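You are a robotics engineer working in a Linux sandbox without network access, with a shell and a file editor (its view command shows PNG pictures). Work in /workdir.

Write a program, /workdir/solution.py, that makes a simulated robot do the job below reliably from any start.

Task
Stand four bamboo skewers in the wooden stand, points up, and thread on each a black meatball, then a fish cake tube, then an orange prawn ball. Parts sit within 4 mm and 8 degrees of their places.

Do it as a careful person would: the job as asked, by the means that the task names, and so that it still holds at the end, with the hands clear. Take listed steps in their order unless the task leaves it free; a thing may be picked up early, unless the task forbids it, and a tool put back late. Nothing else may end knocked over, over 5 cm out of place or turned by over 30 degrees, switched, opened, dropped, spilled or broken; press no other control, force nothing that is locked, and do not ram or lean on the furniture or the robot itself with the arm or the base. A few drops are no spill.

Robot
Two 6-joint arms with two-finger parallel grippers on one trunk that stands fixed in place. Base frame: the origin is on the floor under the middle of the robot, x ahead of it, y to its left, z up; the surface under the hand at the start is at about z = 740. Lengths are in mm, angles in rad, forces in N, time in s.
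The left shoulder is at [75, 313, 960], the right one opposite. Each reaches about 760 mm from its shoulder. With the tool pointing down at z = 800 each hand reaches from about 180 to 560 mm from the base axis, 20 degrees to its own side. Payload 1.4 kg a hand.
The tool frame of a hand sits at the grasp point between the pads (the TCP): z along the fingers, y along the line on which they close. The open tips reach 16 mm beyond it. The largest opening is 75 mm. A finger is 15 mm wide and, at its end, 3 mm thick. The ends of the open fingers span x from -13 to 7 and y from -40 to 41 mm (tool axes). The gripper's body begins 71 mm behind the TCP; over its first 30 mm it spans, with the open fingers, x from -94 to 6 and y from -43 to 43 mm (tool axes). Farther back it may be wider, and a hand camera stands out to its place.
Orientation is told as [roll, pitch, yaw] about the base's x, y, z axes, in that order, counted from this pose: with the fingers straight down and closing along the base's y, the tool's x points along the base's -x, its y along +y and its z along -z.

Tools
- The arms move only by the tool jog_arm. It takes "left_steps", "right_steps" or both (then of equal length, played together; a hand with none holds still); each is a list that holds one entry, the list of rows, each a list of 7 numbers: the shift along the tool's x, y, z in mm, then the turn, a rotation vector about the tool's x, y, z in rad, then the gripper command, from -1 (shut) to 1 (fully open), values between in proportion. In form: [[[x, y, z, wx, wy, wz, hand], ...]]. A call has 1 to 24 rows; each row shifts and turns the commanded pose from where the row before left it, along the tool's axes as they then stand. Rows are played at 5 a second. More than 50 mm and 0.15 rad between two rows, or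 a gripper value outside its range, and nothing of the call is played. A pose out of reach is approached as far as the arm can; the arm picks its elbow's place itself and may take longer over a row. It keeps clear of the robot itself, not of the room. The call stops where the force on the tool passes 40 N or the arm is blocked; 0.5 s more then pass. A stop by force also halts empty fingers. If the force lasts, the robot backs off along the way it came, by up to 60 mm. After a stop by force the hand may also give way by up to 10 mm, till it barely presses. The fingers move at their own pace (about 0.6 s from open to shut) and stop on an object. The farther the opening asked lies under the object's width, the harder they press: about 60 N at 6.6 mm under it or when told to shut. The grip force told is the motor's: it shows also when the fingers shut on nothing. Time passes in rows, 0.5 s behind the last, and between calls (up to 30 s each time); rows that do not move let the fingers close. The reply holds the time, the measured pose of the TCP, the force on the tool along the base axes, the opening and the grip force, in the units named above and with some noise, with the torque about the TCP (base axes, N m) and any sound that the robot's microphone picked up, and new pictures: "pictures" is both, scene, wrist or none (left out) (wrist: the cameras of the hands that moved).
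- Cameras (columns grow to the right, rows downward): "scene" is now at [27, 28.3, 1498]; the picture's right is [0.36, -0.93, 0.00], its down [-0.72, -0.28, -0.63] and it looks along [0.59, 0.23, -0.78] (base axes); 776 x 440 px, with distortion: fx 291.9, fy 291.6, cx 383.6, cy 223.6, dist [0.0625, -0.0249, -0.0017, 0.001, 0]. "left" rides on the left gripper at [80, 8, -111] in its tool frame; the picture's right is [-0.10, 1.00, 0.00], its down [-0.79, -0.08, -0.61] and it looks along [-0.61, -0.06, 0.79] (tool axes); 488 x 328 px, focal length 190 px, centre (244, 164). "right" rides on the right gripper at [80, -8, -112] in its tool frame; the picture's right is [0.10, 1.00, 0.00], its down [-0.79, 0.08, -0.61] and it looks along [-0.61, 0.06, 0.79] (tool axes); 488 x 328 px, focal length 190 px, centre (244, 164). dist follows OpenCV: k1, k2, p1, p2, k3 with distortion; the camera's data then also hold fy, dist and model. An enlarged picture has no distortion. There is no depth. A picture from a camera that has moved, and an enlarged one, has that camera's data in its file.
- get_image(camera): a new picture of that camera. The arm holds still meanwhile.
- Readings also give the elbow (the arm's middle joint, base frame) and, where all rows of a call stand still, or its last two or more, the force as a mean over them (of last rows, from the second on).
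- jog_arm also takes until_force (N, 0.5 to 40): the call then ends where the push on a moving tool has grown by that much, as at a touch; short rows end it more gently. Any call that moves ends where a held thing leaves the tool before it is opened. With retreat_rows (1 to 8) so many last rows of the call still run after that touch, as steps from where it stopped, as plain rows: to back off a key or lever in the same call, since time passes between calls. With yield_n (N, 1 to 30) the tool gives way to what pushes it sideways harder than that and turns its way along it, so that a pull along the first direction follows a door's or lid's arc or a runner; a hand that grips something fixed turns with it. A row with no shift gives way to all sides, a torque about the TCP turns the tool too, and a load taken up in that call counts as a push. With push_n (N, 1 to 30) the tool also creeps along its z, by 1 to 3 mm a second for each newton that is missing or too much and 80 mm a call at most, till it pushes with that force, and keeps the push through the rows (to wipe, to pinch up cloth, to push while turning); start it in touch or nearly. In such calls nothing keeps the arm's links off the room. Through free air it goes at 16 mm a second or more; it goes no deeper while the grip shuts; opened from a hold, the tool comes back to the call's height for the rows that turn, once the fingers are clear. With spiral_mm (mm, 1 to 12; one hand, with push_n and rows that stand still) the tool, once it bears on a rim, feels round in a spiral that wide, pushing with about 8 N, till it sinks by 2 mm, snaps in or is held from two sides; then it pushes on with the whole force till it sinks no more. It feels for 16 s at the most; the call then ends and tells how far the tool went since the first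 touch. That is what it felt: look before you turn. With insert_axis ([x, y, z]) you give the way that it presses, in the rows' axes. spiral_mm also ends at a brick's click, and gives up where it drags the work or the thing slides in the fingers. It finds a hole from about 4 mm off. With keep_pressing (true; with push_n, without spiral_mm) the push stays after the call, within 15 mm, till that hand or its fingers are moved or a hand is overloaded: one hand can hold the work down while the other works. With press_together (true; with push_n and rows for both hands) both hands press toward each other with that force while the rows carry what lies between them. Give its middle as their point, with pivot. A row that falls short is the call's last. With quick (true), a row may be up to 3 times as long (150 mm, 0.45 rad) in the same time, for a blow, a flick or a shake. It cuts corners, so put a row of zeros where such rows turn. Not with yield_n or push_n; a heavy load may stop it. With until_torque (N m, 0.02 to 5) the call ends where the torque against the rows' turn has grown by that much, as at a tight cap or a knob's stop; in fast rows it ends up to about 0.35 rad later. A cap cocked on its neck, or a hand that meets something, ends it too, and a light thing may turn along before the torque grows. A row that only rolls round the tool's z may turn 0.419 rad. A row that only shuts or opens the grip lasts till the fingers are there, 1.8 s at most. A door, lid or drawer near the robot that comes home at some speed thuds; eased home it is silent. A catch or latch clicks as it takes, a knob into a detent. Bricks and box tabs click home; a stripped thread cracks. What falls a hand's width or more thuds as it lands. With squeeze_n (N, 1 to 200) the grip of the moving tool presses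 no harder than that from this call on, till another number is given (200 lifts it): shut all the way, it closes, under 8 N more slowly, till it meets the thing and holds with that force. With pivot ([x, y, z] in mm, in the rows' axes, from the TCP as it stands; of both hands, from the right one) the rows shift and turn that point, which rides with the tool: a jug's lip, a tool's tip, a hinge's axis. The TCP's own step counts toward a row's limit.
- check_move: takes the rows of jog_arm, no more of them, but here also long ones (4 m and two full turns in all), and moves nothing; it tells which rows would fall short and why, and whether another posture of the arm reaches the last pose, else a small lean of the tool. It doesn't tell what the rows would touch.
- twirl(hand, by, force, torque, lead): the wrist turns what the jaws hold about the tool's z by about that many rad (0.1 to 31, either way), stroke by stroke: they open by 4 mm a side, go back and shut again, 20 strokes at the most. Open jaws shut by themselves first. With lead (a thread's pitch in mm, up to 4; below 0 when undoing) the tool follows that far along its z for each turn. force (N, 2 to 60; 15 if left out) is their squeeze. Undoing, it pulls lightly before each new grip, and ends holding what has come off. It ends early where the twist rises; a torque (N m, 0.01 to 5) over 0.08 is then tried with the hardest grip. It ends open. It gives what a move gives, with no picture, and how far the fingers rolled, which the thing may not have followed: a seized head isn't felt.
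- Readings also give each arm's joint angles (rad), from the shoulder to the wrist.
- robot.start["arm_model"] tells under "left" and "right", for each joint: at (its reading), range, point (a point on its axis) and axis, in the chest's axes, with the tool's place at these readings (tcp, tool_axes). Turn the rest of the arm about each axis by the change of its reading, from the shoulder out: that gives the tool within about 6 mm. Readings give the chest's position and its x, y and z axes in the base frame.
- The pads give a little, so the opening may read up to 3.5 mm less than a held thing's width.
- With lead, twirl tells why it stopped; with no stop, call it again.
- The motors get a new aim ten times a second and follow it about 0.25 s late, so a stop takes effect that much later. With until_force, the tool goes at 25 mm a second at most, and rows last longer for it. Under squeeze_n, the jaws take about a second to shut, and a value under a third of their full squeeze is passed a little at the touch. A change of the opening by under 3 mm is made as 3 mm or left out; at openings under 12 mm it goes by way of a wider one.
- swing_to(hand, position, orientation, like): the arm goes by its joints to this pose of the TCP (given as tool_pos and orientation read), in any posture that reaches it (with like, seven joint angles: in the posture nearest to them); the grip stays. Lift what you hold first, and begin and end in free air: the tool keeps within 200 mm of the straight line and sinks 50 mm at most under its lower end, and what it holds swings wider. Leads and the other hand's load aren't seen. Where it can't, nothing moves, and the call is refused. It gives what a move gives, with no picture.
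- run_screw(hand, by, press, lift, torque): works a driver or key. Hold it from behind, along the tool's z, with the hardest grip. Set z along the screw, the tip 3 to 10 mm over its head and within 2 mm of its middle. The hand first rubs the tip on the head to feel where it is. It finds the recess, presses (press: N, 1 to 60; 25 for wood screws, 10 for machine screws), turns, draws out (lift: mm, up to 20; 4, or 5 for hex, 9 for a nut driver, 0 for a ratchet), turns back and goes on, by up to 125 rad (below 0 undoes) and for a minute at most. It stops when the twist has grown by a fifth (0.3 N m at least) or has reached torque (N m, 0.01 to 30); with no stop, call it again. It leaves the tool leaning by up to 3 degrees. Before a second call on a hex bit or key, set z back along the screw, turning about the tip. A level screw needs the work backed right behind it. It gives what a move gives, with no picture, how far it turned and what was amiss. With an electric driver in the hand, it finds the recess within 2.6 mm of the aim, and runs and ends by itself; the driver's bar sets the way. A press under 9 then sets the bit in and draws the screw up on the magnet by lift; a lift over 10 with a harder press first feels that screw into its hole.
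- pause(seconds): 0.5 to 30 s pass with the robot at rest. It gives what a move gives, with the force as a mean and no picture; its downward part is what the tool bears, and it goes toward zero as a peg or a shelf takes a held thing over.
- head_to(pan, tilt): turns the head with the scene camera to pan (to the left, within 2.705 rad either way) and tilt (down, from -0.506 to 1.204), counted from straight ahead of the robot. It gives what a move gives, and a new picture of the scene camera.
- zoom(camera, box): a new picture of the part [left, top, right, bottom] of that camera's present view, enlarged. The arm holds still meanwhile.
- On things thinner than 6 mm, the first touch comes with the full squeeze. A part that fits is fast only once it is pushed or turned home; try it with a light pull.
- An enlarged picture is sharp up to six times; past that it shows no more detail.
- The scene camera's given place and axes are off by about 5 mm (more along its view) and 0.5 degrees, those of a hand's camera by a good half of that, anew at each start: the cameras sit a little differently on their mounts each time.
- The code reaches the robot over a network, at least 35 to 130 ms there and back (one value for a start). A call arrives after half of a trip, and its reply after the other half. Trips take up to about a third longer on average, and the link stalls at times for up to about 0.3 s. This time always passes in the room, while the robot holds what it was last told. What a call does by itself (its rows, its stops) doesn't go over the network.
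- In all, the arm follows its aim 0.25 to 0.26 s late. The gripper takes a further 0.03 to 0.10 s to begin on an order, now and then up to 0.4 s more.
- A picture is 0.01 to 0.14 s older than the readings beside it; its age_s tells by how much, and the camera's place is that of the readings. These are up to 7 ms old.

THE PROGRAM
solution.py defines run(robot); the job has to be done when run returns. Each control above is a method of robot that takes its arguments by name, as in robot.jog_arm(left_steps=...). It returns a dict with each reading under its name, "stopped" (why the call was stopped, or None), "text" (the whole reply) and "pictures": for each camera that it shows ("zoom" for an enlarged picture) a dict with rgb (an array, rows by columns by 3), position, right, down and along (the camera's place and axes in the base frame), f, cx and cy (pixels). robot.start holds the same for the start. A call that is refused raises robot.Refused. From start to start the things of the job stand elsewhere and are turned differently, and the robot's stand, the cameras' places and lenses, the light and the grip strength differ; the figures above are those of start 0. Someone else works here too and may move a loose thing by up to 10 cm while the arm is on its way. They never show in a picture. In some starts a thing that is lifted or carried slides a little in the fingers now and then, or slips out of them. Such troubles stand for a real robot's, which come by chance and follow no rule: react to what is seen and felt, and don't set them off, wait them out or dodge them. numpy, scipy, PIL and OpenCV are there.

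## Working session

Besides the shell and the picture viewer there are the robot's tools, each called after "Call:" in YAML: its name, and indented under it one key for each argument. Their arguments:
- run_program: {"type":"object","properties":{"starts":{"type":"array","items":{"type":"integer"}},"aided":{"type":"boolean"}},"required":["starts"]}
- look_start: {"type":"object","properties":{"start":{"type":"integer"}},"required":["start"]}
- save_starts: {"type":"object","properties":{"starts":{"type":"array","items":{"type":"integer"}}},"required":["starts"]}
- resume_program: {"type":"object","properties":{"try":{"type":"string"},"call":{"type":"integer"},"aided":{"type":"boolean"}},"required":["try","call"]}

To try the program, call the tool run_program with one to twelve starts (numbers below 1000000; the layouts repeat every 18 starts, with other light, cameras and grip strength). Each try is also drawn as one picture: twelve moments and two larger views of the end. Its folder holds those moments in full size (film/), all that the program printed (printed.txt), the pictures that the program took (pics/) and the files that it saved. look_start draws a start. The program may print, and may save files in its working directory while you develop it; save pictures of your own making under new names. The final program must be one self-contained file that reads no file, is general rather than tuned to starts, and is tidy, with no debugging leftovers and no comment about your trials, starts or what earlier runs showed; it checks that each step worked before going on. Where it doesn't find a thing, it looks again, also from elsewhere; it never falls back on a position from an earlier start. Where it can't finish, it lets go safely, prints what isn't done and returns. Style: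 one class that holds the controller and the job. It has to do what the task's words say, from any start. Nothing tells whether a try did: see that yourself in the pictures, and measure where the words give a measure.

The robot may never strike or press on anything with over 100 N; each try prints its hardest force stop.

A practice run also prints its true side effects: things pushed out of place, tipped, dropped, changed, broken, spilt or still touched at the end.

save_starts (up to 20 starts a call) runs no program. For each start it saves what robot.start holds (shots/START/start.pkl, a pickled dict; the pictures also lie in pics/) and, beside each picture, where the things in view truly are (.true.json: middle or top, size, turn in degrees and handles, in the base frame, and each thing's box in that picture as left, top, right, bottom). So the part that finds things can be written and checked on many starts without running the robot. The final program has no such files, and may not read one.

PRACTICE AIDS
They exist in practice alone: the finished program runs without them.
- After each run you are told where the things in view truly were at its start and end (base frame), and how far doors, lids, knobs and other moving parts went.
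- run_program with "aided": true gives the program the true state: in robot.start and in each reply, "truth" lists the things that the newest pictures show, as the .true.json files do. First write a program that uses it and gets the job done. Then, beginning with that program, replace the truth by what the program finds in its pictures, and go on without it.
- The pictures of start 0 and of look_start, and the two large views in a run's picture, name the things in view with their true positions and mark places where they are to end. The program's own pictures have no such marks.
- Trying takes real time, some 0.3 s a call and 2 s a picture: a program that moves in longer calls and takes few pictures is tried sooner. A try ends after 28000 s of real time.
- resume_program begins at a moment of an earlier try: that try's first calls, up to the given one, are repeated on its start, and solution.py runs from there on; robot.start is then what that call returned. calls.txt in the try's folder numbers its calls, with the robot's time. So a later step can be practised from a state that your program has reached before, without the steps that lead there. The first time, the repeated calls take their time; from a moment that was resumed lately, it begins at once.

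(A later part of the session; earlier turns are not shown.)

```bash
cd /workdir && cat src/10_geom.py src/20_arm.py
```

```text
def unit(v):
    v = np.asarray(v, float)
    return v / np.maximum(np.linalg.norm(v, axis=-1, keepdims=True), 1e-12)


def turn(vector):
    return Rotation.from_rotvec(vector).as_matrix()


def turn_vector(axes):
    return Rotation.from_matrix(axes).as_rotvec()


def turn_onto(a, b):
    """The least rotation that takes the unit vector a to b."""
    normal = np.cross(a, b)
    return turn(unit(normal) * np.arctan2(np.linalg.norm(normal), np.dot(a, b)))


def pose(position=(0, 0, 0), axes=None):
    axes = np.eye(3) if axes is None else np.asarray(axes)
    matrix = np.tile(np.eye(4), np.broadcast_shapes(np.shape(position)[:-1], axes.shape[:-2]) + (1, 1))
    matrix[..., :3, 3], matrix[..., :3, :3] = position, axes
    return matrix


def inverse(matrix):
    return np.linalg.inv(matrix)


def carry(matrix, points):
    """Points carried by a pose, or by each of many."""
    points = np.asarray(points, float)
    origin = matrix[..., None, :3, 3] if points.ndim > 1 else matrix[..., :3, 3]
    return points @ np.swapaxes(matrix[..., :3, :3], -1, -2) + origin


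def shifted(matrix, shift):
    return pose(matrix[..., :3, 3] + shift, matrix[..., :3, :3])


def nudged(matrix, step):
    """The pose shifted by step[:3] and turned about its own origin by step[3:]."""
    return pose(matrix[..., :3, 3] + step[..., :3], turn(step[..., 3:6]) @ matrix[..., :3, :3])


def difference(to, origin):
    """The step that nudges origin to the other pose."""
    spin = turn_vector(to[..., :3, :3] @ np.swapaxes(origin[..., :3, :3], -1, -2))
    return np.concatenate([to[..., :3, 3] - origin[..., :3, 3], spin], -1)


def flat_pose(x, y, yaw):
    return pose((x, y, 0), turn(UP * yaw))


def tool_axes(heading, tilt):
    """Axes of a tool that leans from straight down by tilt, towards heading; of arrays, by tilt and then heading."""
    lean = turn(np.multiply.outer(tilt, [0, -1, 0])) @ TOOL_DOWN
    return turn(np.multiply.outer(heading, UP)) @ (lean[:, None] if np.ndim(tilt) else lean)


def gripping(point, axes):
    """The pose of a tool with these axes that has the point between its pads."""
    return pose(point - axes @ GRASP, axes)


def bearing(vector):
    return np.arctan2(vector[..., 1], vector[..., 0])


def angle_between(a, b):
    return np.arccos(np.clip(np.sum(unit(a) * unit(b), -1), -1, 1))


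def between(start, end, step):
    """Poses on the straight way from one pose to another, at most step mm apart."""
    way = difference(end, start)
    count = int(max(np.linalg.norm(way[:3]), 280 * np.linalg.norm(way[3:])) / step) + 1
    return nudged(start, np.outer(np.arange(1, count + 1) / count, way))


def spheres(points, radius):
    points = np.reshape(points, (-1, 3))
    return np.c_[points, np.broadcast_to(radius, len(points))]


def corners(box):
    return np.array([[box[i, 0], box[j, 1], box[k, 2]] for i in (0, 1) for j in (0, 1) for k in (0, 1)])


def box_distance(box, points):
    outside = np.maximum(box[0] - points, points - box[1])
    return np.linalg.norm(np.maximum(outside, 0), axis=-1) + np.minimum(outside.max(-1), 0)


def spaced(a, b, step):
    count = max(2, int(np.linalg.norm(np.subtract(b, a)) / step))
    return a + np.subtract(b, a) * (np.arange(count)[:, None] + 0.5) / count


def with_pose(view, matrix):
    return Record(**{**vars(view), "pose": matrix})


def project(view, points):
    local = (np.asarray(points, float) - view.pose[:3, 3]) @ view.pose[:3, :3]
    depth = np.maximum(local[..., 2:], 1e-3)
    return view.centre + view.f * local[..., :2] / depth


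def rays(view, pixels):
    flat = (np.asarray(pixels, float) - view.centre) / view.f
    return unit(np.concatenate([flat, np.ones_like(flat[..., :1])], -1) @ view.pose[:3, :3].T)


def at_height(view, pixels, z):
    ray = rays(view, pixels)
    return view.pose[:3, 3] + ray * (z - view.pose[2, 3]) / ray[..., 2:]


def in_picture(view, pixels, margin=2.0):
    size = np.array(view.rgb.shape[1::-1])
    return np.all((pixels > margin) & (pixels < size - margin), -1)


def sample(image, pixels):
    where = [pixels[..., 1] - 0.5, pixels[..., 0] - 0.5]
    if image.ndim == 2:
        return map_coordinates(image, where, order=1, mode="nearest")
    return np.stack([sample(image[..., k], pixels) for k in range(image.shape[2])], -1)


def blurred(image, sigma):
    return cv2.GaussianBlur(np.asarray(image, np.float32), (0, 0), sigma)


def hues(rgb):
    """How much redder than green, and how much greener than blue, a colour is."""
    red, green, blue = np.moveaxis(rgb + 3.0, -1, 0)
    return (red - green) / (red + green), (green - blue) / (green + blue)


def peak(strength, offsets, width):
    """Place and height of the strongest peak in each row; a peak at a row's end has height 0."""
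    best = strength.argmax(1)
    height = strength.max(1)
    weight = np.maximum(strength - 0.6 * height[:, None], 0) * (np.abs(offsets - offsets[best, None]) < width)
    place = (weight * offsets).sum(1) / (weight.sum(1) + 1e-9)
    return place, height * (best > 0) * (best < len(offsets) - 1)


def find_steps(image, pixels, normals, reach, half=0.5):
    """The strongest rise of the image (or change of a colour image) along each normal."""
    offsets = np.arange(-reach, reach + half / 4, half / 2)
    across = np.arange(-reach - half, reach + half * 1.25, half / 2)[:len(offsets) + 4]
    profile = sample(image, pixels[:, None] + normals[:, None] * across[:, None])
    rise = profile[:, 4:] - profile[:, :-4]
    place, height = peak(np.linalg.norm(rise, axis=-1) if rise.ndim == 3 else rise, offsets, 3.2 * half)
    return pixels + normals * place[:, None], height


def picture_normals(view, points, directions, outward):
    """Pixels of points on edges, and the edges' normals in the picture on the outward side."""
    pixels = project(view, points)
    along = unit(project(view, points + 0.2 * directions) - pixels)
    normals = along[:, ::-1] * [-1, 1]
    side = np.sum((project(view, points + 0.2 * outward) - pixels) * normals, -1)
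    return pixels, normals * np.where(side < 0, -1, 1)[:, None]


def box_outline(box, eye, step):
    """Points, directions and outward vectors along the edges that bound a box seen from eye."""
    points, directions, outward = [], [], []
    for axis in range(3):
        a, b = [k for k in range(3) if k != axis]
        if box[1, axis] <= box[0, axis]:
            continue
        for i in (0, 1):
            for j in (0, 1):
                if ((eye[a] - box[i, a]) * (2 * i - 1) > 0) == ((eye[b] - box[j, b]) * (2 * j - 1) > 0):
                    continue
                ends, out = box.copy(), np.zeros(3)
                ends[:, a], ends[:, b] = box[i, a], box[j, b]
                out[a], out[b] = 2 * i - 1, 2 * j - 1
                line = spaced(ends[0], ends[1], step)
                points.append(line)
                directions.append(np.tile(np.eye(3)[axis], (len(line), 1)))
                outward.append(np.tile(out, (len(line), 1)))
    return np.vstack(points), np.vstack(directions), np.vstack(outward)


def rim_outline(box, sides, step):
    """The same along chosen sides (near, right, far, left) of a box's top."""
    loop = [[box[i, 0], box[j, 1], box[1, 2]] for i, j in ((0, 1), (0, 0), (1, 0), (1, 1), (0, 1))]
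    lines = [(spaced(np.array(loop[k]), loop[k + 1], step), unit(np.subtract(loop[k + 1], loop[k]))) for k in sides]
    directions = np.vstack([np.tile(direction, (len(line), 1)) for line, direction in lines])
    return np.vstack([line for line, _ in lines]), directions, np.cross(directions, UP)


def hidden_by_box(box, place, eye, points):
    """Which points lie behind the box at that place, seen from eye."""
    origin = carry(inverse(place), eye)
    ray = carry(inverse(place), points) - origin
    ray = np.where(np.abs(ray) < 1e-9, 1e-9, ray)
    crossings = np.array([(corner - origin) / ray for corner in box])
    enter, leave = crossings.min(0).max(-1), crossings.max(0).min(-1)
    return (enter < leave) & (enter < 1) & (leave > 0)


def hidden_by_spheres(balls, eye, points):
    """Which points have one of the spheres between them and the eye."""
    sight = unit(points - eye)
    depth = sight @ (balls[:, :3] - eye).T
    aside = np.sum((balls[:, :3] - eye) ** 2, 1) - depth ** 2
    nearer = depth < np.linalg.norm(points - eye, axis=1, keepdims=True) + balls[:, 3] / 2
    return np.any((aside < balls[:, 3] ** 2) & (depth > 0) & nearer, 1)


def revolved(body):
    angles = np.arange(40) * np.pi / 20
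    return np.array([[radius * np.cos(a), radius * np.sin(a), z] for radius, z in body for a in angles])


def silhouette(vertices, eye, step):
    """Points along the outline of a convex body seen from eye, and outward vectors across the sight."""
    frame = turn_onto(UP, unit(vertices.mean(0) - eye))
    local = (vertices - eye) @ frame
    loop = vertices[cv2.convexHull((100 * local[:, :2] / local[:, 2:]).astype(np.float32), returnPoints=False)[:, 0]]
    sides = np.roll(loop, -1, 0) - loop
    outward = unit(np.cross(sides, loop - eye))
    outward *= np.sign(np.sum(outward * (loop - vertices.mean(0)), 1, keepdims=True))
    ends = np.cumsum(np.linalg.norm(np.cross(sides, unit(loop - eye)), axis=1))
    share = np.interp(np.arange(step / 2, ends[-1], step), np.r_[0, ends], np.arange(len(loop) + 1))
    index = share.astype(int)
    return loop[index] + sides[index] * (share - index)[:, None], outward[index]


def likeness(rgb, kind):
    """From 0 to 1, how well colours suit a kind of thing."""
    outside = sum(np.maximum(low - hue, 0) + np.maximum(hue - high, 0) for hue, (low, high) in zip(hues(rgb), kind.hues))
    return np.clip(1 - outside / 0.04, 0, 1)


def robust_fit(residuals, spread, scale):
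    """Gauss-Newton with outliers weighted down; returns the parameters and their covariance.

    residuals(x) gives errors in standard deviations; spread is a square root of the prior
    covariance of x, whose prior mean is 0.
    """
    size = spread.shape[1]
    z = np.zeros(size)
    for _ in range(6):
        errors = residuals(spread @ z)
        slope = np.stack([residuals(spread @ (z + 0.01 * e)) - errors for e in np.eye(size)], 1) / 0.01
        weight = 1 / (1 + (errors / scale) ** 2)
        normal = slope.T @ (slope * weight[:, None]) + np.eye(size)
        step = np.linalg.solve(normal, slope.T @ (weight * errors) + z)
        z -= step
        if np.abs(slope @ step).max(initial=0) < 0.02 * np.min(scale):
            break
    return spread @ z, spread @ np.linalg.inv(normal) @ spread.T


class SkewerJob:
    """The controller and the job. A step that doesn't work raises RuntimeError."""

    # ------------------------------------------------------------------ arms and their errors

    def __init__(self, robot):
        self.robot = robot
        self.reply = robot.start
        self.random = np.random.default_rng(0)
        self.arms = [self.describe_arm("left", 1), self.describe_arm("right", -1)]
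        self.left, self.right = self.arms
        self.stand = self.holder = self.board = self.scene_fix = None
        self.parts, self.skewers, self.clutter = [], [], np.zeros((0, 4))
        self.busy = self.right

    def describe_arm(self, name, side):
        start = self.robot.start
        model = start["arm_model"][name]
        chest = pose(start["chest position"], np.transpose(start["chest axes"]))
        arm = Record(name=name, side=side, at=np.array(model["at"])[JOINTS], range=np.array(model["range"])[JOINTS],
                     points=carry(chest, np.array(model["point"])[JOINTS]),
                     axes=unit(np.array(model["axis"])[JOINTS] @ chest[:3, :3].T),
                     home=chest @ pose(model["tcp"], turn(turn_vector(np.transpose(model["tool_axes"])))))
        arm.twists = np.zeros((6, 4, 4))
        arm.twists[:, :3, :3] = np.cross(np.eye(3), arm.axes[:, None])
        arm.twists[:, :3, 3] = np.cross(arm.points, arm.axes)
        arm.q, arm.play = arm.at.copy(), np.zeros(6)
        arm.errors, arm.covariance = ERROR_MEAN.copy(), np.diag(ERROR_SPREAD ** 2)
        arm.lag = np.outer([-1, 1], JOINT_LAG)
        arm.read = arm.command = self.read_pose(arm, start)
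        arm.mount = inverse(arm.read) @ self.view_of(start["pictures"][name]).pose
        arm.tool_fix, arm.grip, arm.width, arm.load = np.eye(4), 1.0, FULL_OPENING, None
        arm.calibrated, arm.watch, arm.way_out = False, None, None
        return arm

    @staticmethod
    def read_pose(arm, reply):
        axes = Rotation.from_euler("xyz", reply[arm.name + "_orientation"]).as_matrix() @ TOOL_DOWN
        return pose(reply[arm.name + "_tool_pos"], axes)

    @staticmethod
    def chain(arm, q):
        """The tool's pose and the joints' points and axes, for one or many sets of joint angles."""
        angle = (q - arm.at)[..., None, None]
        steps = np.eye(4) + np.sin(angle) * arm.twists + (1 - np.cos(angle)) * (arm.twists @ arm.twists)
        frames = [steps[..., 0, :, :]]
        for joint in range(1, 6):
            frames.append(frames[-1] @ steps[..., joint, :, :])
        frames = np.stack(frames, -3)
        points = (frames[..., :3, :3] @ arm.points[..., None])[..., 0] + frames[..., :3, 3]
        return frames[..., 5, :, :] @ arm.home, points, (frames[..., :3, :3] @ arm.axes[..., None])[..., 0]

    @staticmethod
    def jacobian(point, points, axes):
        return np.swapaxes(np.concatenate([np.cross(axes, point[..., None, :] - points), axes], -1), -1, -2)

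    def solve(self, arm, targets, q=None):
        """Joint angles for tool poses, and how far (rad) they stay from a limit or a straight elbow."""
        targets = np.asarray(targets)
        if q is None:
            q = np.tile([0.0, 0.7, 1.3, 0.3, np.pi / 2, 0.0], targets.shape[:-2] + (1,))
            q[..., 0] = bearing(carry(targets, WRIST) - arm.points[0]) * np.sign(arm.axes[0, 2])
        weights = np.array([1, 1, 1, 200, 200, 200.0])
        for _ in range(25):
            tool, points, axes = self.chain(arm, q)
            error = difference(targets, tool) * weights
            if np.abs(error).max() < 0.02:
                break
            slope = self.jacobian(tool[..., :3, 3], points, axes) * weights[:, None]
            across = np.swapaxes(slope, -1, -2)
            step = np.linalg.solve(across @ slope + 20 * np.eye(6), across @ error[..., None])[..., 0]
            q = q + step * np.minimum(1, 0.4 / np.maximum(np.abs(step).max(-1, keepdims=True), 1e-9))
            q[..., 2] = np.maximum(q[..., 2], STRAIGHT_ELBOW + 0.03)
        margin = np.minimum(q - arm.range[:, 0], arm.range[:, 1] - q).min(-1)
        margin = np.minimum(margin, (q[..., 2] - STRAIGHT_ELBOW) / 2)
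        return q, np.where(np.abs(error).max(-1) < 0.5, margin, -1.0)

    def bend(self, arm, q, play, errors):
        """What takes the read pose of the camera at these joint angles to its true pose."""
        offset, sag, slack, base, local, mount = errors.reshape(6, 6)
        tool, points, axes = self.chain(arm, q)
        hand = carry(tool, [-40, 0, -85])[..., None, :]
        masses = np.concatenate([(points[..., 1:3, :] + points[..., 2:4, :]) / 2, points[..., 4:, :], hand], -2)
        borne = np.triu(np.ones((6, 5)), -1) * LINK_WEIGHTS
        levers = borne @ masses - borne.sum(1)[:, None] * points
        torque = np.sum(axes * np.cross(levers, -UP), -1) / 1000
        bent = self.chain(arm, q + offset + sag * torque + slack * play)[0]
        shoulder = pose(arm.points[0])
        bent = nudged(nudged(shoulder, base) @ inverse(shoulder) @ bent, local)
        return bent @ arm.mount @ nudged(np.eye(4), mount) @ inverse(tool @ arm.mount)

    def tool(self, arm):
        """The true pose of the tool, as well as it is known."""
        return self.bend(arm, arm.q, arm.play, arm.errors) @ arm.read @ arm.tool_fix

    def joints_for(self, arm, target, q=None):
        """The joint readings at which the tool truly has the target pose, and their margin."""
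        q, margin = self.solve(arm, target, q)
        for _ in range(2):
            fix = self.bend(arm, q, np.clip(arm.play + (q - arm.q) / PLAY_WIDTH, -1, 1), arm.errors)
            q, margin = self.solve(arm, inverse(fix) @ target @ inverse(arm.tool_fix), q)
        return q, margin

    def take_readings(self, reply):
        self.reply = reply
        for arm in self.arms:
            arm.width = reply[arm.name + "_gripper_width"]
            self.follow(arm, self.read_pose(arm, reply), np.array(reply[arm.name + "_joint angles"])[JOINTS])
            self.carry_load(arm)

    def carry_load(self, arm):
        if arm.load is not None:
            arm.load.pose = self.tool(arm) @ arm.hold

    def follow(self, arm, read, seed):
        """Take a new read pose; the part of the error that is local fades with the way gone."""
        q = self.solve(arm, read, seed)[0]
        step = difference(read, arm.read)
        keep = np.exp(-(np.linalg.norm(step[:3]) + 200 * np.linalg.norm(step[3:])) / 120)
        fade = np.ones(36)
        fade[LOCAL] = keep
        arm.errors = arm.errors * fade
        arm.covariance = arm.covariance * np.outer(fade, fade) + np.diag((1 - fade ** 2) * ERROR_SPREAD ** 2)
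        arm.play = np.clip(arm.play + (q - arm.q) / PLAY_WIDTH, -1, 1)
        arm.q, arm.read = q, read

    # ------------------------------------------------------------------ motion

    def play_rows(self, arm, commands, rest=0, **options):
        """Send the arm through commanded poses. Returns whether it ran to the end."""
        poses, last = [], arm.command
        for command in commands:
            step = difference(command, last)
            count = int(max(np.linalg.norm(step[:3]) / 45, np.linalg.norm(step[3:]) / 0.14)) + 1
            poses += [nudged(last, step * k / count) for k in range(1, count + 1)]
            last = command
        poses += [last] * rest
        for first in range(0, len(poses), 24):
            rows = []
            for command in poses[first:first + 24]:
                step = inverse(arm.command) @ command
                rows.append([*np.round(step[:3, 3], 4).tolist(), *np.round(turn_vector(step[:3, :3]), 6).tolist(), arm.grip])
                arm.command = command
            self.take_readings(self.robot.jog_arm(**{arm.name + "_steps": [rows]}, **options))
            if self.reply["stopped"] or np.linalg.norm(arm.read[:3, 3] - arm.command[:3, 3]) > 45:
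                arm.command = arm.read
                return False
        return True

    def drive(self, arm, path, rest=1, **options):
        """Move through joint angles, commanding each joint ahead by what its friction costs."""
        lead = self.solve(arm, arm.command, arm.q)[0] - arm.q
        last, commands, sense = arm.q, [], np.zeros(6)
        for q in path:
            moving = np.abs(q - last) > 0.0007
            sense = np.where(moving, np.sign(q - last), sense)
            wanted = np.where(sense > 0, arm.lag[1], np.where(sense < 0, arm.lag[0], lead))
            if not commands and np.abs(wanted - lead).max() > 0.008:
                commands.append(last + lead + 0.75 * (wanted - lead))
            last = np.where(moving, q, last)
            commands.append(last + wanted)
        commands = np.clip(commands, arm.range[:, 0] + 0.01, arm.range[:, 1] - 0.01)
        commands[:, 2] = np.maximum(commands[:, 2], STRAIGHT_ELBOW + 0.05)
        offset = arm.command @ inverse(self.chain(arm, arm.q + lead)[0])
        done = self.play_rows(arm, list(offset @ self.chain(arm, commands)[0]), rest, **options)
        if done:
            for joint in np.flatnonzero(sense):
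                side = int(sense[joint] > 0)
                arm.lag[side, joint] += 0.5 * np.clip(commands[-1, joint] - arm.q[joint] - arm.lag[side, joint], -0.02, 0.02)
        return done

    def move(self, arm, q, **options):
        if not self.drive(arm, q, **options):
            raise RuntimeError(f"the {arm.name} arm was stopped: {self.reply['stopped']}")

    def glide(self, arm, target, step=12.0, **options):
        """Move the tool straight to a true pose, step mm a row."""
        path = between(self.tool(arm), target, step)
        q, margin = self.joints_for(arm, path, np.tile(arm.q, (len(path), 1)))
        if margin.min() < 0.005:
            raise RuntimeError(f"the {arm.name} hand can't reach {np.round(target[:3, 3])}")
        self.move(arm, q, **options)

    def joint_motions(self, arm, point):
        """How a point of the tool moves with each joint, in columns."""
        return self.jacobian(carry(arm.read, point), *self.chain(arm, arm.q)[1:])[:3]

    def settle(self, arm, point, goal, allowed, way=UP, tries=6):
        """Bring a point of the tool to the goal, within so many mm ahead, sideways and up along the way.

        As few and as light joints as possible make the steps, since the heavy ones stick and slip.
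        Returns whether it got there.
        """
        for attempt in range(tries + 1):
            tool = self.tool(arm)
            side = unit(tool[:3, 1] * [1, 1, 0])
            frame = inverse(np.transpose([np.cross(side, UP), side, way / way[2]]) * allowed)
            error = frame @ (goal - carry(tool, point))
            if np.abs(error).max() <= 1 or attempt == tries:
                return np.abs(error).max() <= 1
            slope = frame @ self.joint_motions(arm, point)
            for joints in ([3], [4], [3, 4], [1], [1, 3, 4], [2, 3, 4], [0, 1, 2, 3]):
                step = np.zeros(6)
                step[joints] = np.linalg.lstsq(slope[:, joints], error, rcond=None)[0]
                if np.abs(error - slope @ step).max() < 0.6 and np.abs(step).max() < 0.025:
                    break
            self.move(arm, [arm.q + step])

    def enter(self, arm, point, goal, depth, allowed):
        """Lower a point of the tool through the goal by the shoulder alone, whose arc is true to a hair.

        Returns whether the point could be lined up for it.
        """
        arc = self.joint_motions(arm, point)[:, 1]
        if not self.settle(arm, point, goal + 3.5 * arc / arc[2], (allowed, allowed, 1.5), arc):
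            return False
        for _ in range(3):
            way_left = carry(self.tool(arm), point)[2] - goal[2] + depth
            if way_left > 0.3 * depth:
                self.move(arm, arm.q - np.outer([0.5, 1], np.eye(6)[1] * min(way_left, depth + 4) / arc[2]))
        return True

    def set_opening(self, arm, opening, **options):
        arm.grip = float(np.clip(2 * opening / FULL_OPENING - 1, -1, 1))
        self.play_rows(arm, [], 1, **options)
```

```bash
cd /workdir && cat src/25_plan.py src/50_ready.py
```

```text
    # ------------------------------------------------------------------ finding a free way

    @staticmethod
    def hand_spheres(arm, opening):
        """Spheres that fill the fingers, the palm, the motor and the camera, in the tool frame."""
        rows = []
        for z in np.arange(14.3, -62, -4.5):
            front, back, thick = (np.interp(-z, -FINGER[:, 0], FINGER[:, k]) for k in (1, 2, 3))
            xs = np.linspace(front + thick / 2, back - thick / 2, int((back - front) / max(4.5, thick / 2)) + 1)
            rows += [[x, side * (opening + thick) / 2, z, thick / 2] for x in xs for side in (-1, 1)]
        lens = carry(inverse(arm.tool_fix) @ arm.mount, [0, 0, -11])
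        return np.vstack([rows, spheres(np.mgrid[-82:-4:6j, -32:32:5j, -78:-77].T, 16),
                          spheres(spaced(np.array([-45, 0, -90]), [-45, 0, -190], 20), 33),
                          spheres([-80, 0, -100], 18), spheres(spaced(np.array([-20, 0, -121]), lens, 7), 6),
                          spheres(lens, 16)])

    @staticmethod
    def thing_spheres(thing):
        """Spheres that fill a skewer or a piece of food, in its own frame."""
        if thing.kind is SKEWER:
            heights = np.arange(2, TIP[2], 4.0)
            return spheres(np.outer(heights, UP), np.where(heights < PADDLE[1, 2], 5.0, 2.3))
        if thing.kind is TUBE:
            return spheres(np.outer([-5.0, 0.0, 5.0], UP), TUBE.radius + 1)
        return spheres(np.zeros(3), thing.kind.radius)

    def placed_spheres(self, thing):
        own = self.thing_spheres(thing)
        return spheres(carry(thing.pose, own[:, :3]), own[:, 3])

    def arm_spheres(self, arm, tools, q, opening, loaded=True):
        """Middles and radii of spheres that fill the hand, its load and the forearm at many poses."""
        hand = self.hand_spheres(arm, opening)
        if loaded and arm.load is not None:
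            load = self.thing_spheres(arm.load)
            hand = np.vstack([hand, spheres(carry(arm.hold, load[:, :3]), load[:, 3])])
        joints = self.chain(arm, q)[1]
        links = [joints[:, a] + (joints[:, a + 1] - joints[:, a]) * share
                 for a, count in ((2, 10), (3, 3), (4, 2)) for share in np.arange(count) / count]
        middles = np.concatenate([carry(tools, hand[:, :3]), np.stack(links, 1)], 1)
        return middles, np.r_[hand[:, 3], np.full(len(links), 46.0)]

    def obstacles(self, arm, things, planning):
        """Spheres for these things, the clutter and the other arm, which in a plan is where it will watch from."""
        other = self.other(arm)
        tool = other.watch if planning else self.tool(other)
        middles, radii = self.arm_spheres(other, tool[None], self.solve(other, tool[None])[0], other.width)
        return np.vstack([self.clutter, spheres(middles[0, ::-3], radii[::-3] + 20), *map(self.placed_spheres, things)])

    def other(self, arm):
        return self.right if arm is self.left else self.left

    def things(self, *but):
        """What stands on the table, without these."""
        left_out = [id(thing) for thing in (*but, self.left.load, self.right.load)]
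        return [thing for thing in self.skewers + self.parts if id(thing) not in left_out]

    def room(self, middles, radii, obstacles, floor=0.0):
        """The least distance of an arm's spheres to anything, at each pose. They may come close to the floor level."""
        gaps = middles[..., 2] - TABLE_Z + 7 * (floor >= TABLE_Z)
        if self.stand is not None:
            for box, place in ((STAND, self.stand), (HOLDER, self.holder), (BOARD, self.board), (CARD, self.board)):
                gaps = np.minimum(gaps, box_distance(box, carry(inverse(place), middles.reshape(-1, 3))).reshape(gaps.shape)
                                  + 7 * (floor >= box[1, 2]))
        gaps = (gaps - radii).min(1)
        for index, points in enumerate(middles):
            near = obstacles[box_distance(np.array([points.min(0), points.max(0)]), obstacles[:, :3]) - obstacles[:, 3] < 80]
            gaps[index] = (cdist(points, near[:, :3]) - radii[:, None] - near[:, 3]).min(initial=gaps[index])
        return gaps

    def detour(self, arm, start, end, attempt):
        """Poses to pass on the way: none, then ever higher and nearer to the shoulder, then by chance."""
        if attempt == 0:
            return []
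        height = min(start[2, 3], end[2, 3]) + 25 * attempt if attempt < 12 else self.random.uniform(840, 1080)
        passes = []
        for end_pose in (start, end):
            out = (end_pose[:3, 3] - arm.points[0]) * [1, 1, 0]
            rise = max(height - end_pose[2, 3], 0)
            back = np.clip(np.linalg.norm(out) - 480, 0, 0.5 * rise)
            passes.append(shifted(end_pose, rise * UP - back * unit(out)))
        if attempt >= 12:
            passes.insert(1, shifted(nudged(passes[0], difference(passes[1], passes[0]) / 2), self.random.normal(0, [70, 70, 25])))
            passes = [shifted(passed, self.random.normal(0, [15, 15, 0])) for passed in passes]
        return passes

    def travel(self, arm, target, keep=15.0):
        """Move to a true pose by a way that keeps clear of everything that is known."""
        start, obstacles = self.tool(arm), self.obstacles(arm, self.things(), planning=False)
        for attempt in range(90):
            stops = [start, *self.detour(arm, start, target, attempt), target]
            legs = [between(a, b, 22) for a, b in zip(stops, stops[1:]) if np.abs(a - b).max() > 1e-6]
            path = np.concatenate([start[None]] + legs)
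            q, margin = self.joints_for(arm, path)
            if margin[1:].min() < min(0.02, margin[0], margin[-1]) - 0.005 or margin[-1] < 0 or np.abs(np.diff(q, axis=0)).max() > 0.4:
                continue
            room = self.room(*self.arm_spheres(arm, path, q, arm.width), obstacles)
            ends = [room[k] - 1 + 0.2 * np.linalg.norm(path[:, :3, 3] - path[k, :3, 3], axis=1) for k in (0, -1)]
            if np.all(room >= np.minimum(keep, np.minimum(*ends))):
                return self.move(arm, q[1:])
        raise RuntimeError(f"the {arm.name} arm finds no free way to {np.round(target[:3, 3])}")

    def rate(self, arm, visits, opening, things, floor=0.0):
        """How good each of many choices is in reach and room, or 0 where it can't be done.

        visits is a list of tool poses that a choice needs, each an array over the choices.
        """
        choices, visits = visits[0].shape[:-2], np.reshape(visits, (len(visits), -1, 4, 4))
        score = np.zeros(visits.shape[1])
        able = np.flatnonzero(np.all(np.linalg.norm(carry(visits, WRIST) - arm.points[1], axis=-1) < WRIST_REACH, 0))
        if len(able):
            q, margin = self.joints_for(arm, visits[:, able].reshape(-1, 4, 4))
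            margin = margin.reshape(len(visits), -1).min(0)
            q, able, margin = q.reshape(len(visits), -1, 6)[:, margin > 0.03], able[margin > 0.03], margin[margin > 0.03]
        if len(able):
            hand = self.arm_spheres(arm, visits[:, able].reshape(-1, 4, 4), q.reshape(-1, 6), opening, loaded=False)
            room = self.room(*hand, self.obstacles(arm, things, planning=True), floor).reshape(len(visits), -1).min(0)
            score[able] = (np.minimum(room / 10, 1) + np.minimum(2.5 * margin, 0.5) + 0.1 * np.sin(q[0, :, 4])) * (room > 2.5)
        return score.reshape(choices)

    def slots(self):
        return [self.stand @ pose([0, y, STAND_FLOOR]) for y in STAND_SLOTS]

    def holder_slots(self):
        return [self.holder @ pose([0, y, HOLDER_FLOOR]) for y in HOLDER_SLOTS]

    def standing(self):
        return [skewer for skewer in self.skewers if skewer.slot is not None]

    def food_on(self, skewer):
        return [part for part in self.parts if part.skewer is skewer]

    def loose_food(self):
        return [part for part in self.parts if part.skewer is None]

    def measure_skewer(self, skewer, views, slot):
        """Find how a skewer leans in a slot, and move its food along. Returns whether the views show it."""
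        before, skewer.pose = skewer.pose, slot
        place, share = self.fit_thing(skewer, views, LEAN_SPREAD, LEAN_PIVOT)
        skewer.pose = place if share > 0.45 else before
        for part in self.food_on(skewer):
            part.pose = skewer.pose @ pose(part.kind.seat * UP)
        return share > 0.45

    def find_threaded(self, skewer, kind, views):
        """The part of this kind that the views show in its seat on a skewer, or None."""
        part = Record(kind=kind, skewer=skewer, views=[], pose=skewer.pose @ pose(kind.seat * UP))
        part.pose, share = self.fit_thing(part, views, np.diag([1.5, 1.5, 1.2, 0, 0, 0]))
        return part if share > 0.4 and any(self.has_tint(view, part) for view in views) else None

    def find_skewers(self):
        """Add the skewers that stand in the stand, with their food, and those in the holder."""
        view = self.scene_view(carry(self.stand, [0, 0, 835]), 160)
        for index, slot in enumerate(self.slots()):
            skewer = Record(kind=SKEWER, pose=slot, slot=index)
            for kind in FOOD[::-1]:
                part = self.find_threaded(skewer, kind, [view])
                self.parts += [part] * (part is not None)
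            if self.measure_skewer(skewer, [view], slot) or self.food_on(skewer):
                self.skewers.append(skewer)
        view = self.scene_view(carry(self.holder, [0, 0, 835]), 160)
        for slot in self.holder_slots():
            skewer = Record(kind=SKEWER, pose=slot, slot=None)
            if len(self.skewers) < len(STAND_SLOTS) and self.measure_skewer(skewer, [view], slot):
                self.skewers.append(skewer)

    def survey(self):
        """Move the arms aside and find everything anew but what they hold."""
        self.park()
        self.find_fixtures()
        loads = [arm.load for arm in self.arms if arm.load is not None]
        self.skewers = [thing for thing in loads if thing.kind is SKEWER]
        self.parts = [thing for thing in loads if thing.kind is not SKEWER]
        for arm in self.arms:
            arm.watch = self.facing_stand(-55 * DEG * arm.side, 45 * DEG, 265, 985)
        wide = self.scene_view(carry(self.board, [-50, 0, BOARD_Z]), 600)
        self.find_clutter(wide)
        self.find_skewers()
        self.find_food(wide, self.scene_view)
        for arm in self.arms:
            if self.missing_food() and arm.calibrated and arm.load is None:
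                self.watch(arm)
                self.find_food(arm.whole, partial(self.look_closely, arm))

    # ------------------------------------------------------------------ getting ready

    def facing_stand(self, heading, tilt, distance, height):
        return pose(carry(self.stand, height * UP) - distance * turn(UP * heading)[:, 0], tool_axes(heading, tilt))

    def is_at(self, arm, target):
        return np.linalg.norm(difference(self.tool(arm), target) * [1, 1, 1, 200, 200, 200]) < 20

    def park(self):
        for arm in (self.busy, self.other(self.busy)):
            target = pose([250, 470 * arm.side, 1000], tool_axes(28 * DEG * arm.side, 0))
            if not self.is_at(arm, target):
                self.travel(arm, target)

    def watch(self, arm):
        """Bring an arm to where its camera sees the stand from the side."""
        if self.is_at(arm, arm.watch):
            return
        self.travel(arm, arm.watch)
        self.set_opening(arm, FULL_OPENING)
        if not self.look(arm):
            raise RuntimeError(f"the {arm.name} camera doesn't find the stand where it was")

    def calibrate(self, arm):
        """Learn an arm's errors, and where its fingers are, from several views of the stand."""
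        self.park()
        self.busy = arm
        self.set_opening(arm, FULL_OPENING)
        ahead, matches, close_views = bearing(self.stand[:3, 3] - arm.points[0]), 0, []
        for swing, tilt, distance, height in CALIBRATION_POSES:
            target = self.facing_stand(ahead + swing * arm.side * DEG, tilt * DEG, distance, height + 70 * bool(self.standing()))
            if self.rate(arm, [target], FULL_OPENING, self.things()) > 0:
                self.travel(arm, shifted(target, max(960 - height, 0) * UP * (matches == 0)))
                matches += self.look(arm)
                close_views.append(self.enlarge(arm.name, arm.whole, project(with_pose(arm.whole, arm.mount), np.zeros(3)), 80))
        tool_fix = self.find_fingertips(arm, close_views) if matches >= 3 else None
        if tool_fix is None:
            raise RuntimeError(f"the {arm.name} hand couldn't be located in its pictures")
        arm.tool_fix, arm.calibrated = tool_fix, True
```

```bash
cd /workdir && cat src/60_handle.py src/70_job.py
```

```text
    # ------------------------------------------------------------------ gripping and letting go

    def approach(self, arm, thing, point, axes, way_in):
        """Travel to where the hand comes at a point of a thing from, with the other arm watching."""
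        self.watch(self.other(arm))
        self.busy = arm
        target = gripping(carry(thing.pose, point) + way_in, axes)
        opening = SKEWER_OPENING if thing.kind is SKEWER else FOOD_OPENING
        if abs(arm.width - opening) > 3:
            self.set_opening(arm, opening)
        self.travel(arm, target)
        arm.way_out = target

    def sight(self, arm, thing, point):
        """Find a thing anew in the hand's own picture, so that the two agree. Returns the picture."""
        self.look(arm)
        if thing.kind is SKEWER:
            view = self.look_closely(arm, carry(thing.pose, point), 80)
            place, share = self.fit_thing(thing, [view], np.diag([1.5, 1.5, 1.0, 1.5 * DEG, 1.5 * DEG, 0]), LEAN_PIVOT)
        else:
            view = self.look_closely(arm, thing.pose[:3, 3], 35)
            place, share = self.fit_thing(thing, [view], np.diag([2.0, 2.0, 1.5, 0, 0, 0]))
        if share < 0.5:
            raise RuntimeError(f"the {thing.kind.name} is no longer where it was seen")
        thing.pose = place
        return view

    def close_on(self, arm, thing, point, axes):
        """Bring the pads about a point of a thing, and grip it gently."""
        self.glide(arm, gripping(carry(thing.pose, point) + 3 * UP, axes))
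        self.sight(arm, thing, point)
        if not self.settle(arm, GRASP, carry(thing.pose, point), (2.0, 0.7, 2.0)):
            raise RuntimeError(f"the {arm.name} hand didn't come to rest at the {thing.kind.name}")
        hold = inverse(self.tool(arm)) @ thing.pose
        if thing.kind is SKEWER:
            self.set_opening(arm, 0, squeeze_n=SKEWER_SQUEEZE)
        else:
            self.set_opening(arm, 2 * thing.kind.radius - 4.5, squeeze_n=FOOD_SQUEEZE)
        axes = hold[:3, :3] if thing.kind.body is BALL else turn_onto(hold[:3, 2], unit(hold[:3, 2] * [1, 0, 1])) @ hold[:3, :3]
        arm.load, arm.hold = thing, pose(carry(hold, point) * [1, 0, 1] - axes @ point, axes)
        self.carry_load(arm)

    def let_go(self, arm):
        self.set_opening(arm, SKEWER_OPENING if arm.load.kind is SKEWER else FOOD_OPENING)
        arm.load = None

    def draw_back(self, arm):
        """Leave a tight spot by the way that the hand came in."""
        way_out, arm.way_out = arm.way_out, None
        if way_out is not None:
            self.glide(arm, way_out, 8)

    def close_views(self, arm, point, half_width):
        """A point as the arm's own camera and that of the watching arm see it."""
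        self.look(arm)
        return [self.look_closely(eye, point, half_width) for eye in (arm, self.other(arm))]

    def measure_load(self, arm, views):
        """Find how the load sits between the fingers. Returns by how many mm its middle has moved in them."""
        thing, axes = arm.load, self.tool(arm)[:3, :3]
        spread = np.zeros((6, 6))
        spread[:3, :3] = axes * [2.0, 0.8, 2.0]
        if thing.kind is SKEWER:
            spread[3:, 3:] = np.transpose([axes[:, 1] * 3, np.cross(axes[:, 1], thing.pose[:3, 2]), thing.pose[:3, 2] * 3]) * DEG
        elif thing.kind is TUBE:
            spread[3:, 3] = axes[:, 1] * 5 * DEG
        pivot = carry(inverse(arm.hold), GRASP)
        place, share = self.fit_thing(thing, views, spread, pivot)
        if share < 0.7:
            place, share = max((place, share), self.fit_thing(thing, views, 3 * spread, pivot), key=lambda fit: fit[1])
        if share < 0.45:
            raise RuntimeError(f"the {thing.kind.name} doesn't show in the {arm.name} hand")
        moved = np.linalg.norm(place[:3, 3] - thing.pose[:3, 3])
        thing.pose, arm.hold = place, inverse(self.tool(arm)) @ place
        return moved

    def check_load(self, arm):
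        half_width = 110 if arm.load.kind is SKEWER else 35
        middle = carry(arm.load.pose, TIP / 2 if arm.load.kind is SKEWER else np.zeros(3))
        self.measure_load(arm, [self.look_closely(arm, middle, half_width)])

    # ------------------------------------------------------------------ skewers

    def free_slots(self):
        taken = [skewer.slot for skewer in self.standing()]
        return [(index, slot) for index, slot in enumerate(self.slots()) if index not in taken]

    @staticmethod
    def slot_visits(slot, hold):
        """Tool poses with a skewer over a slot and in it, and after letting go."""
        inside = slot @ inverse(hold)
        return [shifted(inside, 42 * UP), inside, shifted(inside, 40 * np.cross(UP, inside[..., :3, 1]))]

    def fetch_skewer(self):
        """Draw a skewer from the holder with a grip that suits a free slot."""
        grips = tool_axes(np.arange(-50, 61, 5) * DEG, np.arange(30, 56, 5) * DEG).reshape(-1, 3, 3)
        waiting = [skewer for skewer in self.skewers if skewer.slot is None]
        for (_, slot), skewer, arm in product(self.free_slots(), waiting, (self.right, self.left)):
            holds = inverse(gripping(carry(skewer.pose, SKEWER_GRIP), grips)) @ skewer.pose
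            visits = self.slot_visits(slot, holds) + self.slot_visits(skewer.pose, holds)
            scores = self.rate(arm, visits, SKEWER_OPENING, self.things(skewer))
            if scores.max() > 0:
                break
        else:
            raise RuntimeError("no further skewer is within reach")
        axes = grips[scores.argmax()]
        self.approach(arm, skewer, SKEWER_GRIP, axes, 40 * np.cross(UP, axes[:, 1]))
        self.sight(arm, skewer, SKEWER_GRIP)
        self.close_on(arm, skewer, SKEWER_GRIP, axes)
        arm.way_out = shifted(self.tool(arm), 42 * UP)
        self.draw_back(arm)
        self.check_load(arm)

    def insert_skewer(self, arm, slot):
        """Stand the held skewer in a slot and let go of it."""
        skewer = arm.load
        self.watch(self.other(arm))
        self.travel(arm, shifted(slot, 50 * UP) @ inverse(arm.hold))
        rim = slot[:3, 3] + (STAND[1, 2] - STAND_FLOOR) * UP
        for _ in range(6):
            arm.way_out = shifted(slot, 36 * UP) @ inverse(arm.hold)
            self.glide(arm, arm.way_out, 7)
            self.measure_load(arm, self.close_views(arm, carry(skewer.pose, TIP / 2), 115))
            if np.linalg.norm(difference(skewer.pose, slot)[3:]) > 2.5 * DEG or not self.enter(arm, arm.hold[:3, 3], rim, 6, 0.35):
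                continue
            self.measure_load(arm, self.close_views(arm, carry(skewer.pose, TIP / 2), 115))
            if skewer.pose[2, 3] < rim[2] - 2.5 and np.linalg.norm((skewer.pose[:3, 3] - rim)[:2]) < 3:
                break
        else:
            raise RuntimeError("the skewer didn't go into its slot")
        for height in (11, 2):
            self.glide(arm, shifted(slot, height * UP) @ inverse(arm.hold), 4)
        self.settle(arm, carry(arm.hold, SKEWER_GRIP), carry(slot, SKEWER_GRIP) + 1.5 * UP, (0.6, 0.6, 2.0))
        self.let_go(arm)
        skewer.pose, arm.way_out = slot, self.slot_visits(slot, arm.hold)[-1]
        self.draw_back(arm)
        if not self.measure_skewer(skewer, self.close_views(arm, carry(slot, TIP / 2), 115), slot):
            raise RuntimeError("the skewer doesn't show in its slot")

    def stand_skewer(self, arm):
        for index, slot in self.free_slots():
            either_way = slot @ pose(axes=turn([0 * UP, np.pi * UP]))
            scores = self.rate(arm, self.slot_visits(either_way, arm.hold), SKEWER_OPENING, self.things())
            if scores.max() > 0:
                skewer = arm.load
                self.insert_skewer(arm, either_way[scores.argmax()])
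                skewer.slot = index
                return
        raise RuntimeError("no free slot is within reach with the skewer as it is held")

    # ------------------------------------------------------------------ food

    @staticmethod
    def way_in(axes):
        return 45 * UP + 15 * np.cross(UP, axes[..., 1])

    @staticmethod
    def headings(arm, point):
        return bearing(point - arm.points[0]) + np.arange(-84, 85, 12) * DEG

    @staticmethod
    def is_upright(part):
        return abs(part.pose[2, 2]) > np.cos(10 * DEG)

    @staticmethod
    def upright_tilt(axis):
        """The tool's tilt at which a held axis, given in the tool frame, is upright."""
        return (np.arctan2(axis[..., 0], axis[..., 2]) + 75 * DEG) % np.pi - 75 * DEG

    def rate_grips(self, arm, part, tilts, things):
        """Scores and tool axes of the grips across a part's hole, by tilt and heading."""
        centre = part.pose[:3, 3] + 1.5 * UP
        headings = self.headings(arm, centre) if self.is_upright(part) else bearing(part.pose[:3, 2]) + np.array([0, np.pi])
        grips = tool_axes(headings, tilts)
        visits = [gripping(centre, grips), gripping(centre + self.way_in(grips), grips)]
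        return self.rate(arm, visits, FOOD_OPENING, things, centre[2] - 10), grips

    def rate_threading(self, arm, skewer, tilts):
        """Scores and tool axes of the ways to thread on a skewer, by tilt and heading."""
        tip = carry(skewer.pose, TIP)
        grips = tool_axes(self.headings(arm, tip)[3:-3], tilts)
        visits = [gripping(tip + height * UP, grips) for height in (38, -42)]
        return self.rate(arm, visits, FOOD_OPENING, self.things(skewer, *self.food_on(skewer))), grips

    def rests_flat(self, part):
        """Whether a part stands upright, and not propped against the board's edge."""
        gap = box_distance(BOARD, carry(inverse(self.board), part.pose[:3, 3]))
        return self.is_upright(part) and (part.pose[2, 3] > BOARD_Z + 8 or gap > part.kind.radius + 1.2)

    def skewers_to_be(self):
        return self.standing() + [Record(kind=SKEWER, pose=slot, slot=index) for index, slot in self.free_slots()]

    def threading_scores(self, skewers):
        """For each arm and tilt, how well it can thread on the hardest of these skewers."""
        return [np.min([self.rate_threading(arm, skewer, THREADING_TILTS)[0].max(1) for skewer in skewers], 0) for arm in self.arms]

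    def plan_threading(self, part, threading_scores):
        """The best arm and grip for threading a part, with all skewers standing. Its score is 0 if there is none."""
        best = Record(score=0.0)
        for arm, limits in zip(self.arms, threading_scores):
            tilts = THREADING_TILTS[limits > 0]
            if len(tilts) and self.rests_flat(part):
                scores, grips = self.rate_grips(arm, part, tilts, self.things(part) + self.skewers_to_be())
                scores = np.minimum(scores, limits[limits > 0, None]) + 0.05 * scores
                scores *= 1 - 0.2 * np.abs(tilts[:, None] - 35 * DEG) + 0.1 * (arm is self.busy)
                if scores.max() > best.score:
                    best = Record(score=scores.max(), arm=arm, part=part, axes=grips.reshape(-1, 3, 3)[scores.argmax()])
        return best

    def plan_moving(self, part):
        """The best arm and grip for setting a part down upright elsewhere. Its score is 0 if there is none."""
        best = Record(score=0.0)
        for arm in self.arms:
            scores, grips = self.rate_grips(arm, part, ALL_TILTS, self.things(part))
            needed = self.upright_tilt(part.pose[:3, 2] @ grips)
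            scores *= np.exp(-np.maximum(np.abs(needed - 15 * DEG) - 30 * DEG, 0) / (15 * DEG))
            if scores.max() > best.score:
                best = Record(score=scores.max(), arm=arm, part=part, axes=grips.reshape(-1, 3, 3)[scores.argmax()])
        return best

    def fetch_food(self, plan, skewer):
        """Pick a part up for a skewer, or for setting it down again if that is None.

        If a closer look shows its hole to lie otherwise than thought, it is left for a new plan.
        """
        arm, part, axes = plan.arm, plan.part, plan.axes
        point = 1.5 * part.pose[2, :3]
        self.approach(arm, part, point, axes, self.way_in(axes))
        axis = part.pose[:3, 2]
        self.orient(part, self.sight(arm, part, point))
        if abs(axis @ part.pose[:3, 2]) > np.cos(15 * DEG) or len(part.views) > 4:
            self.close_on(arm, part, 1.5 * part.pose[2, :3], axes)
            arm.bound_for = None if skewer is None else skewer.slot
            self.draw_back(arm)
            self.check_load(arm)
        arm.way_out = None

    def free_spots(self, arm):
        """Level places, the handiest first, with nothing near them."""
        spots = carry(self.board, np.mgrid[-260:100:20, -400:401:20, 0:1].reshape(3, -1).T)
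        spots[:, 2] = self.floor_under(spots)
        rings = spots[:, None] + 32 * np.array([turn(UP * angle)[:, 0] for angle in np.arange(8) * np.pi / 4])
        free = np.all(self.floor_under(rings) == spots[:, 2:], 1) & (spots[:, 2] <= BOARD_Z)
        balls = np.vstack([self.clutter, *map(self.placed_spheres, self.things())])
        free &= np.all(cdist(spots, balls[:, :3]) - balls[:, 3] > 45, 1)
        free &= ~self.behind_fixtures(self.scene, spots, 25)
        spots = spots[free]
        cost = np.abs(np.linalg.norm((spots - arm.points[0])[:, :2], axis=1) - 430)
        return spots[np.argsort(cost + 0.3 * np.linalg.norm(spots - self.stand[:3, 3], axis=1))]

    def plan_setting_down(self, arm):
        """Where the held part can be set down, upright if it can, and the tool's pose for it."""
        part, needed = arm.load, self.upright_tilt(arm.hold[:3, 2])
        tilts = sorted([needed, *ALL_TILTS], key=lambda tilt: abs(tilt - needed) + 9 * (abs(tilt - 12 * DEG) > 45 * DEG))
        threading_scores = self.threading_scores(self.skewers_to_be())
        for tilt, spot in product(tilts[:8], self.free_spots(arm)[:120:4]):
            placed = Record(kind=part.kind, pose=pose(spot + part.kind.half * UP))
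            scores, grips = self.rate_grips(arm, placed, tilt, self.things())
            if scores.max() > 0.8 and self.plan_threading(placed, threading_scores).score > 0.8:
                axes = grips[scores.argmax()]
                return pose(placed.pose[:3, 3] + UP - axes @ arm.hold[:3, 3], axes)
        raise RuntimeError(f"there is no place to set the {part.kind.name} down")

    def set_down(self, arm):
        """Set the held part down where it can be picked up for threading."""
        target = self.plan_setting_down(arm)
        self.watch(self.other(arm))
        self.travel(arm, shifted(target, self.way_in(target[:3, :3])))
        arm.way_out = self.tool(arm)
        self.look(arm)
        self.check_load(arm)
        self.glide(arm, shifted(target, 5 * UP), 8)
        centre = arm.load.pose[:3, 3]
        rest = np.r_[centre[:2], self.floor_under(centre) + arm.load.kind.half + 0.5]
        self.settle(arm, arm.hold[:3, 3], rest, (4, 4, 1.0), tries=3)
        self.let_go(arm)
        self.draw_back(arm)

    def carrying(self, arm, centre, axis, axes):
        """The tool's pose, with axes near these, at which the held part has this centre and axis."""
        held = axes @ arm.hold[:3, 2]
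        axes = turn_onto(held * np.sign(held @ axis), axis) @ axes
        return pose(centre - axes @ arm.hold[:3, 3], axes)

    def sight_threading(self, arm, skewer):
        """Find the held part and the skewer in the same pictures. Returns the part's centre in the skewer's frame."""
        views = self.close_views(arm, carry(skewer.pose, TIP) - 5 * UP, 70)
        self.measure_load(arm, views)
        if not self.measure_skewer(skewer, views, self.slots()[skewer.slot]):
            raise RuntimeError("the skewer is no longer where it was seen")
        return carry(inverse(skewer.pose), arm.load.pose[:3, 3]) - TIP

    def thread(self, arm, skewer):
        """Slip the held part over a skewer's point and let it slide to its seat. Returns whether it went on."""
        part, slot = arm.load, self.slots()[skewer.slot]
        kind = part.kind
        scores, grips = self.rate_threading(arm, skewer, self.upright_tilt(arm.hold[:3, 2]))
        if scores.max() == 0:
            return False
        axes = grips[scores.argmax()]
        self.watch(self.other(arm))
        self.travel(arm, self.carrying(arm, carry(skewer.pose, TIP) + 38 * UP, UP, axes))
        for _ in range(3):
            arm.way_out = self.carrying(arm, carry(skewer.pose, TIP) + 23 * UP, UP, axes)
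            self.glide(arm, arm.way_out, 7)
            self.sight_threading(arm, skewer)
            if abs(part.pose[2, 2]) < np.cos(6 * DEG):
                continue
            mouth = carry(arm.hold, -kind.half * np.sign(part.pose[2, 2]) * UP)
            if not self.enter(arm, mouth, carry(skewer.pose, TIP), 11, 0.6):
                continue
            centre = self.sight_threading(arm, skewer)
            if np.linalg.norm(centre[:2]) < 4 and centre[2] < kind.half - 6:
                break
        else:
            self.draw_back(arm)
            return False
        lowest = max(kind.seat + 1.5, TIP[2] - 42)
        for share in (0.4, 0.7, 1.0):
            height = TIP[2] + (lowest - TIP[2]) * share
            centre = carry(skewer.pose, height * UP) * (1 - share) + carry(slot, height * UP) * share
            self.glide(arm, self.carrying(arm, centre, UP, axes), 4)
        self.settle(arm, arm.hold[:3, 3], carry(slot, lowest * UP), (0.6, 0.6, 2.0))
        self.let_go(arm)
        self.parts = [other for other in self.parts if other is not part]
        arm.way_out = shifted(self.tool(arm), 65 * UP)
        self.draw_back(arm)
        views = self.close_views(arm, carry(slot, 95 * UP), 90)
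        self.measure_skewer(skewer, views, slot)
        threaded = self.find_threaded(skewer, kind, views)
        if threaded is None:
            raise RuntimeError(f"the {kind.name} doesn't show in its seat")
        self.parts.append(threaded)
        return True

    # ------------------------------------------------------------------ the job

    def deliver(self, arm):
        """Bring what an arm holds to its place."""
        if arm.load.kind is SKEWER:
            self.stand_skewer(arm)
            return
        skewers = [skewer for skewer in self.standing()
                   if skewer.slot == arm.bound_for and len(self.food_on(skewer)) == FOOD.index(arm.load.kind)]
        if not skewers or not self.thread(arm, skewers[0]):
            self.set_down(arm)
            self.survey()

    def move_aside(self, parts):
        """Pick up the first of these parts that can be gripped, to set it down elsewhere. Returns whether one could."""
        for part in parts:
            plan = self.plan_moving(part)
            if plan.score > 0:
                self.fetch_food(plan, None)
                return True
        return False

    def awkward_food(self):
        """The parts that couldn't be threaded from where they lie once the skewers stand."""
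        threading_scores = self.threading_scores(self.skewers_to_be())
        return (part for part in self.loose_food() if self.plan_threading(part, threading_scores).score < 0.8)

    def fetch_next_food(self, skewer):
        kind = FOOD[len(self.food_on(skewer))]
        parts = [part for part in self.loose_food() if part.kind is kind]
        if not parts:
            raise RuntimeError(f"no further {kind.name} was found")
        threading_scores = self.threading_scores([skewer])
        plan = max((self.plan_threading(part, threading_scores) for part in parts), key=lambda plan: plan.score)
        if plan.score > 0:
            self.fetch_food(plan, skewer)
            return
        gaps = cdist([other.pose[:3, 3] for other in self.loose_food()], [part.pose[:3, 3] for part in parts]).min(1)
        if not self.move_aside([self.loose_food()[k] for k in np.argsort(gaps) if gaps[k] < 120]):
            raise RuntimeError(f"no further {kind.name} is within reach")

    def do_next_step(self):
        """Do the next step of the job. Returns whether there was one."""
        holding = [arm for arm in self.arms if arm.load is not None]
        waiting = sorted(self.standing(), key=lambda skewer: (len(self.food_on(skewer)), skewer.slot))
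        if not (self.left.calibrated and self.right.calibrated):
            self.calibrate(self.right if self.left.calibrated else self.left)
        elif holding:
            self.deliver(holding[0])
        elif self.free_slots():
            if waiting or not self.move_aside(self.awkward_food()):
                self.fetch_skewer()
        elif len(self.food_on(waiting[0])) < len(FOOD):
            self.fetch_next_food(waiting[0])
        else:
            return False
        return True

    def recover(self):
        """Back out of a step that failed, and see whether the hands still hold anything."""
        for arm in self.arms:
            self.draw_back(arm)
            if arm.load is not None:
                try:
                    self.check_load(arm)
                except RuntimeError:
                    arm.load = None

    def run(self):
        troubles, surveyed = 0, False
        while troubles < 12:
            try:
                if not surveyed:
                    self.recover()
                    self.survey()
                    surveyed = True
                if not self.do_next_step():
                    break
            except (RuntimeError, self.robot.Refused) as trouble:
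                print(f"Looking again, as {trouble}.")
                troubles, surveyed = troubles + 1, False
        self.park()


def run(robot):
    SkewerJob(robot).run()
```

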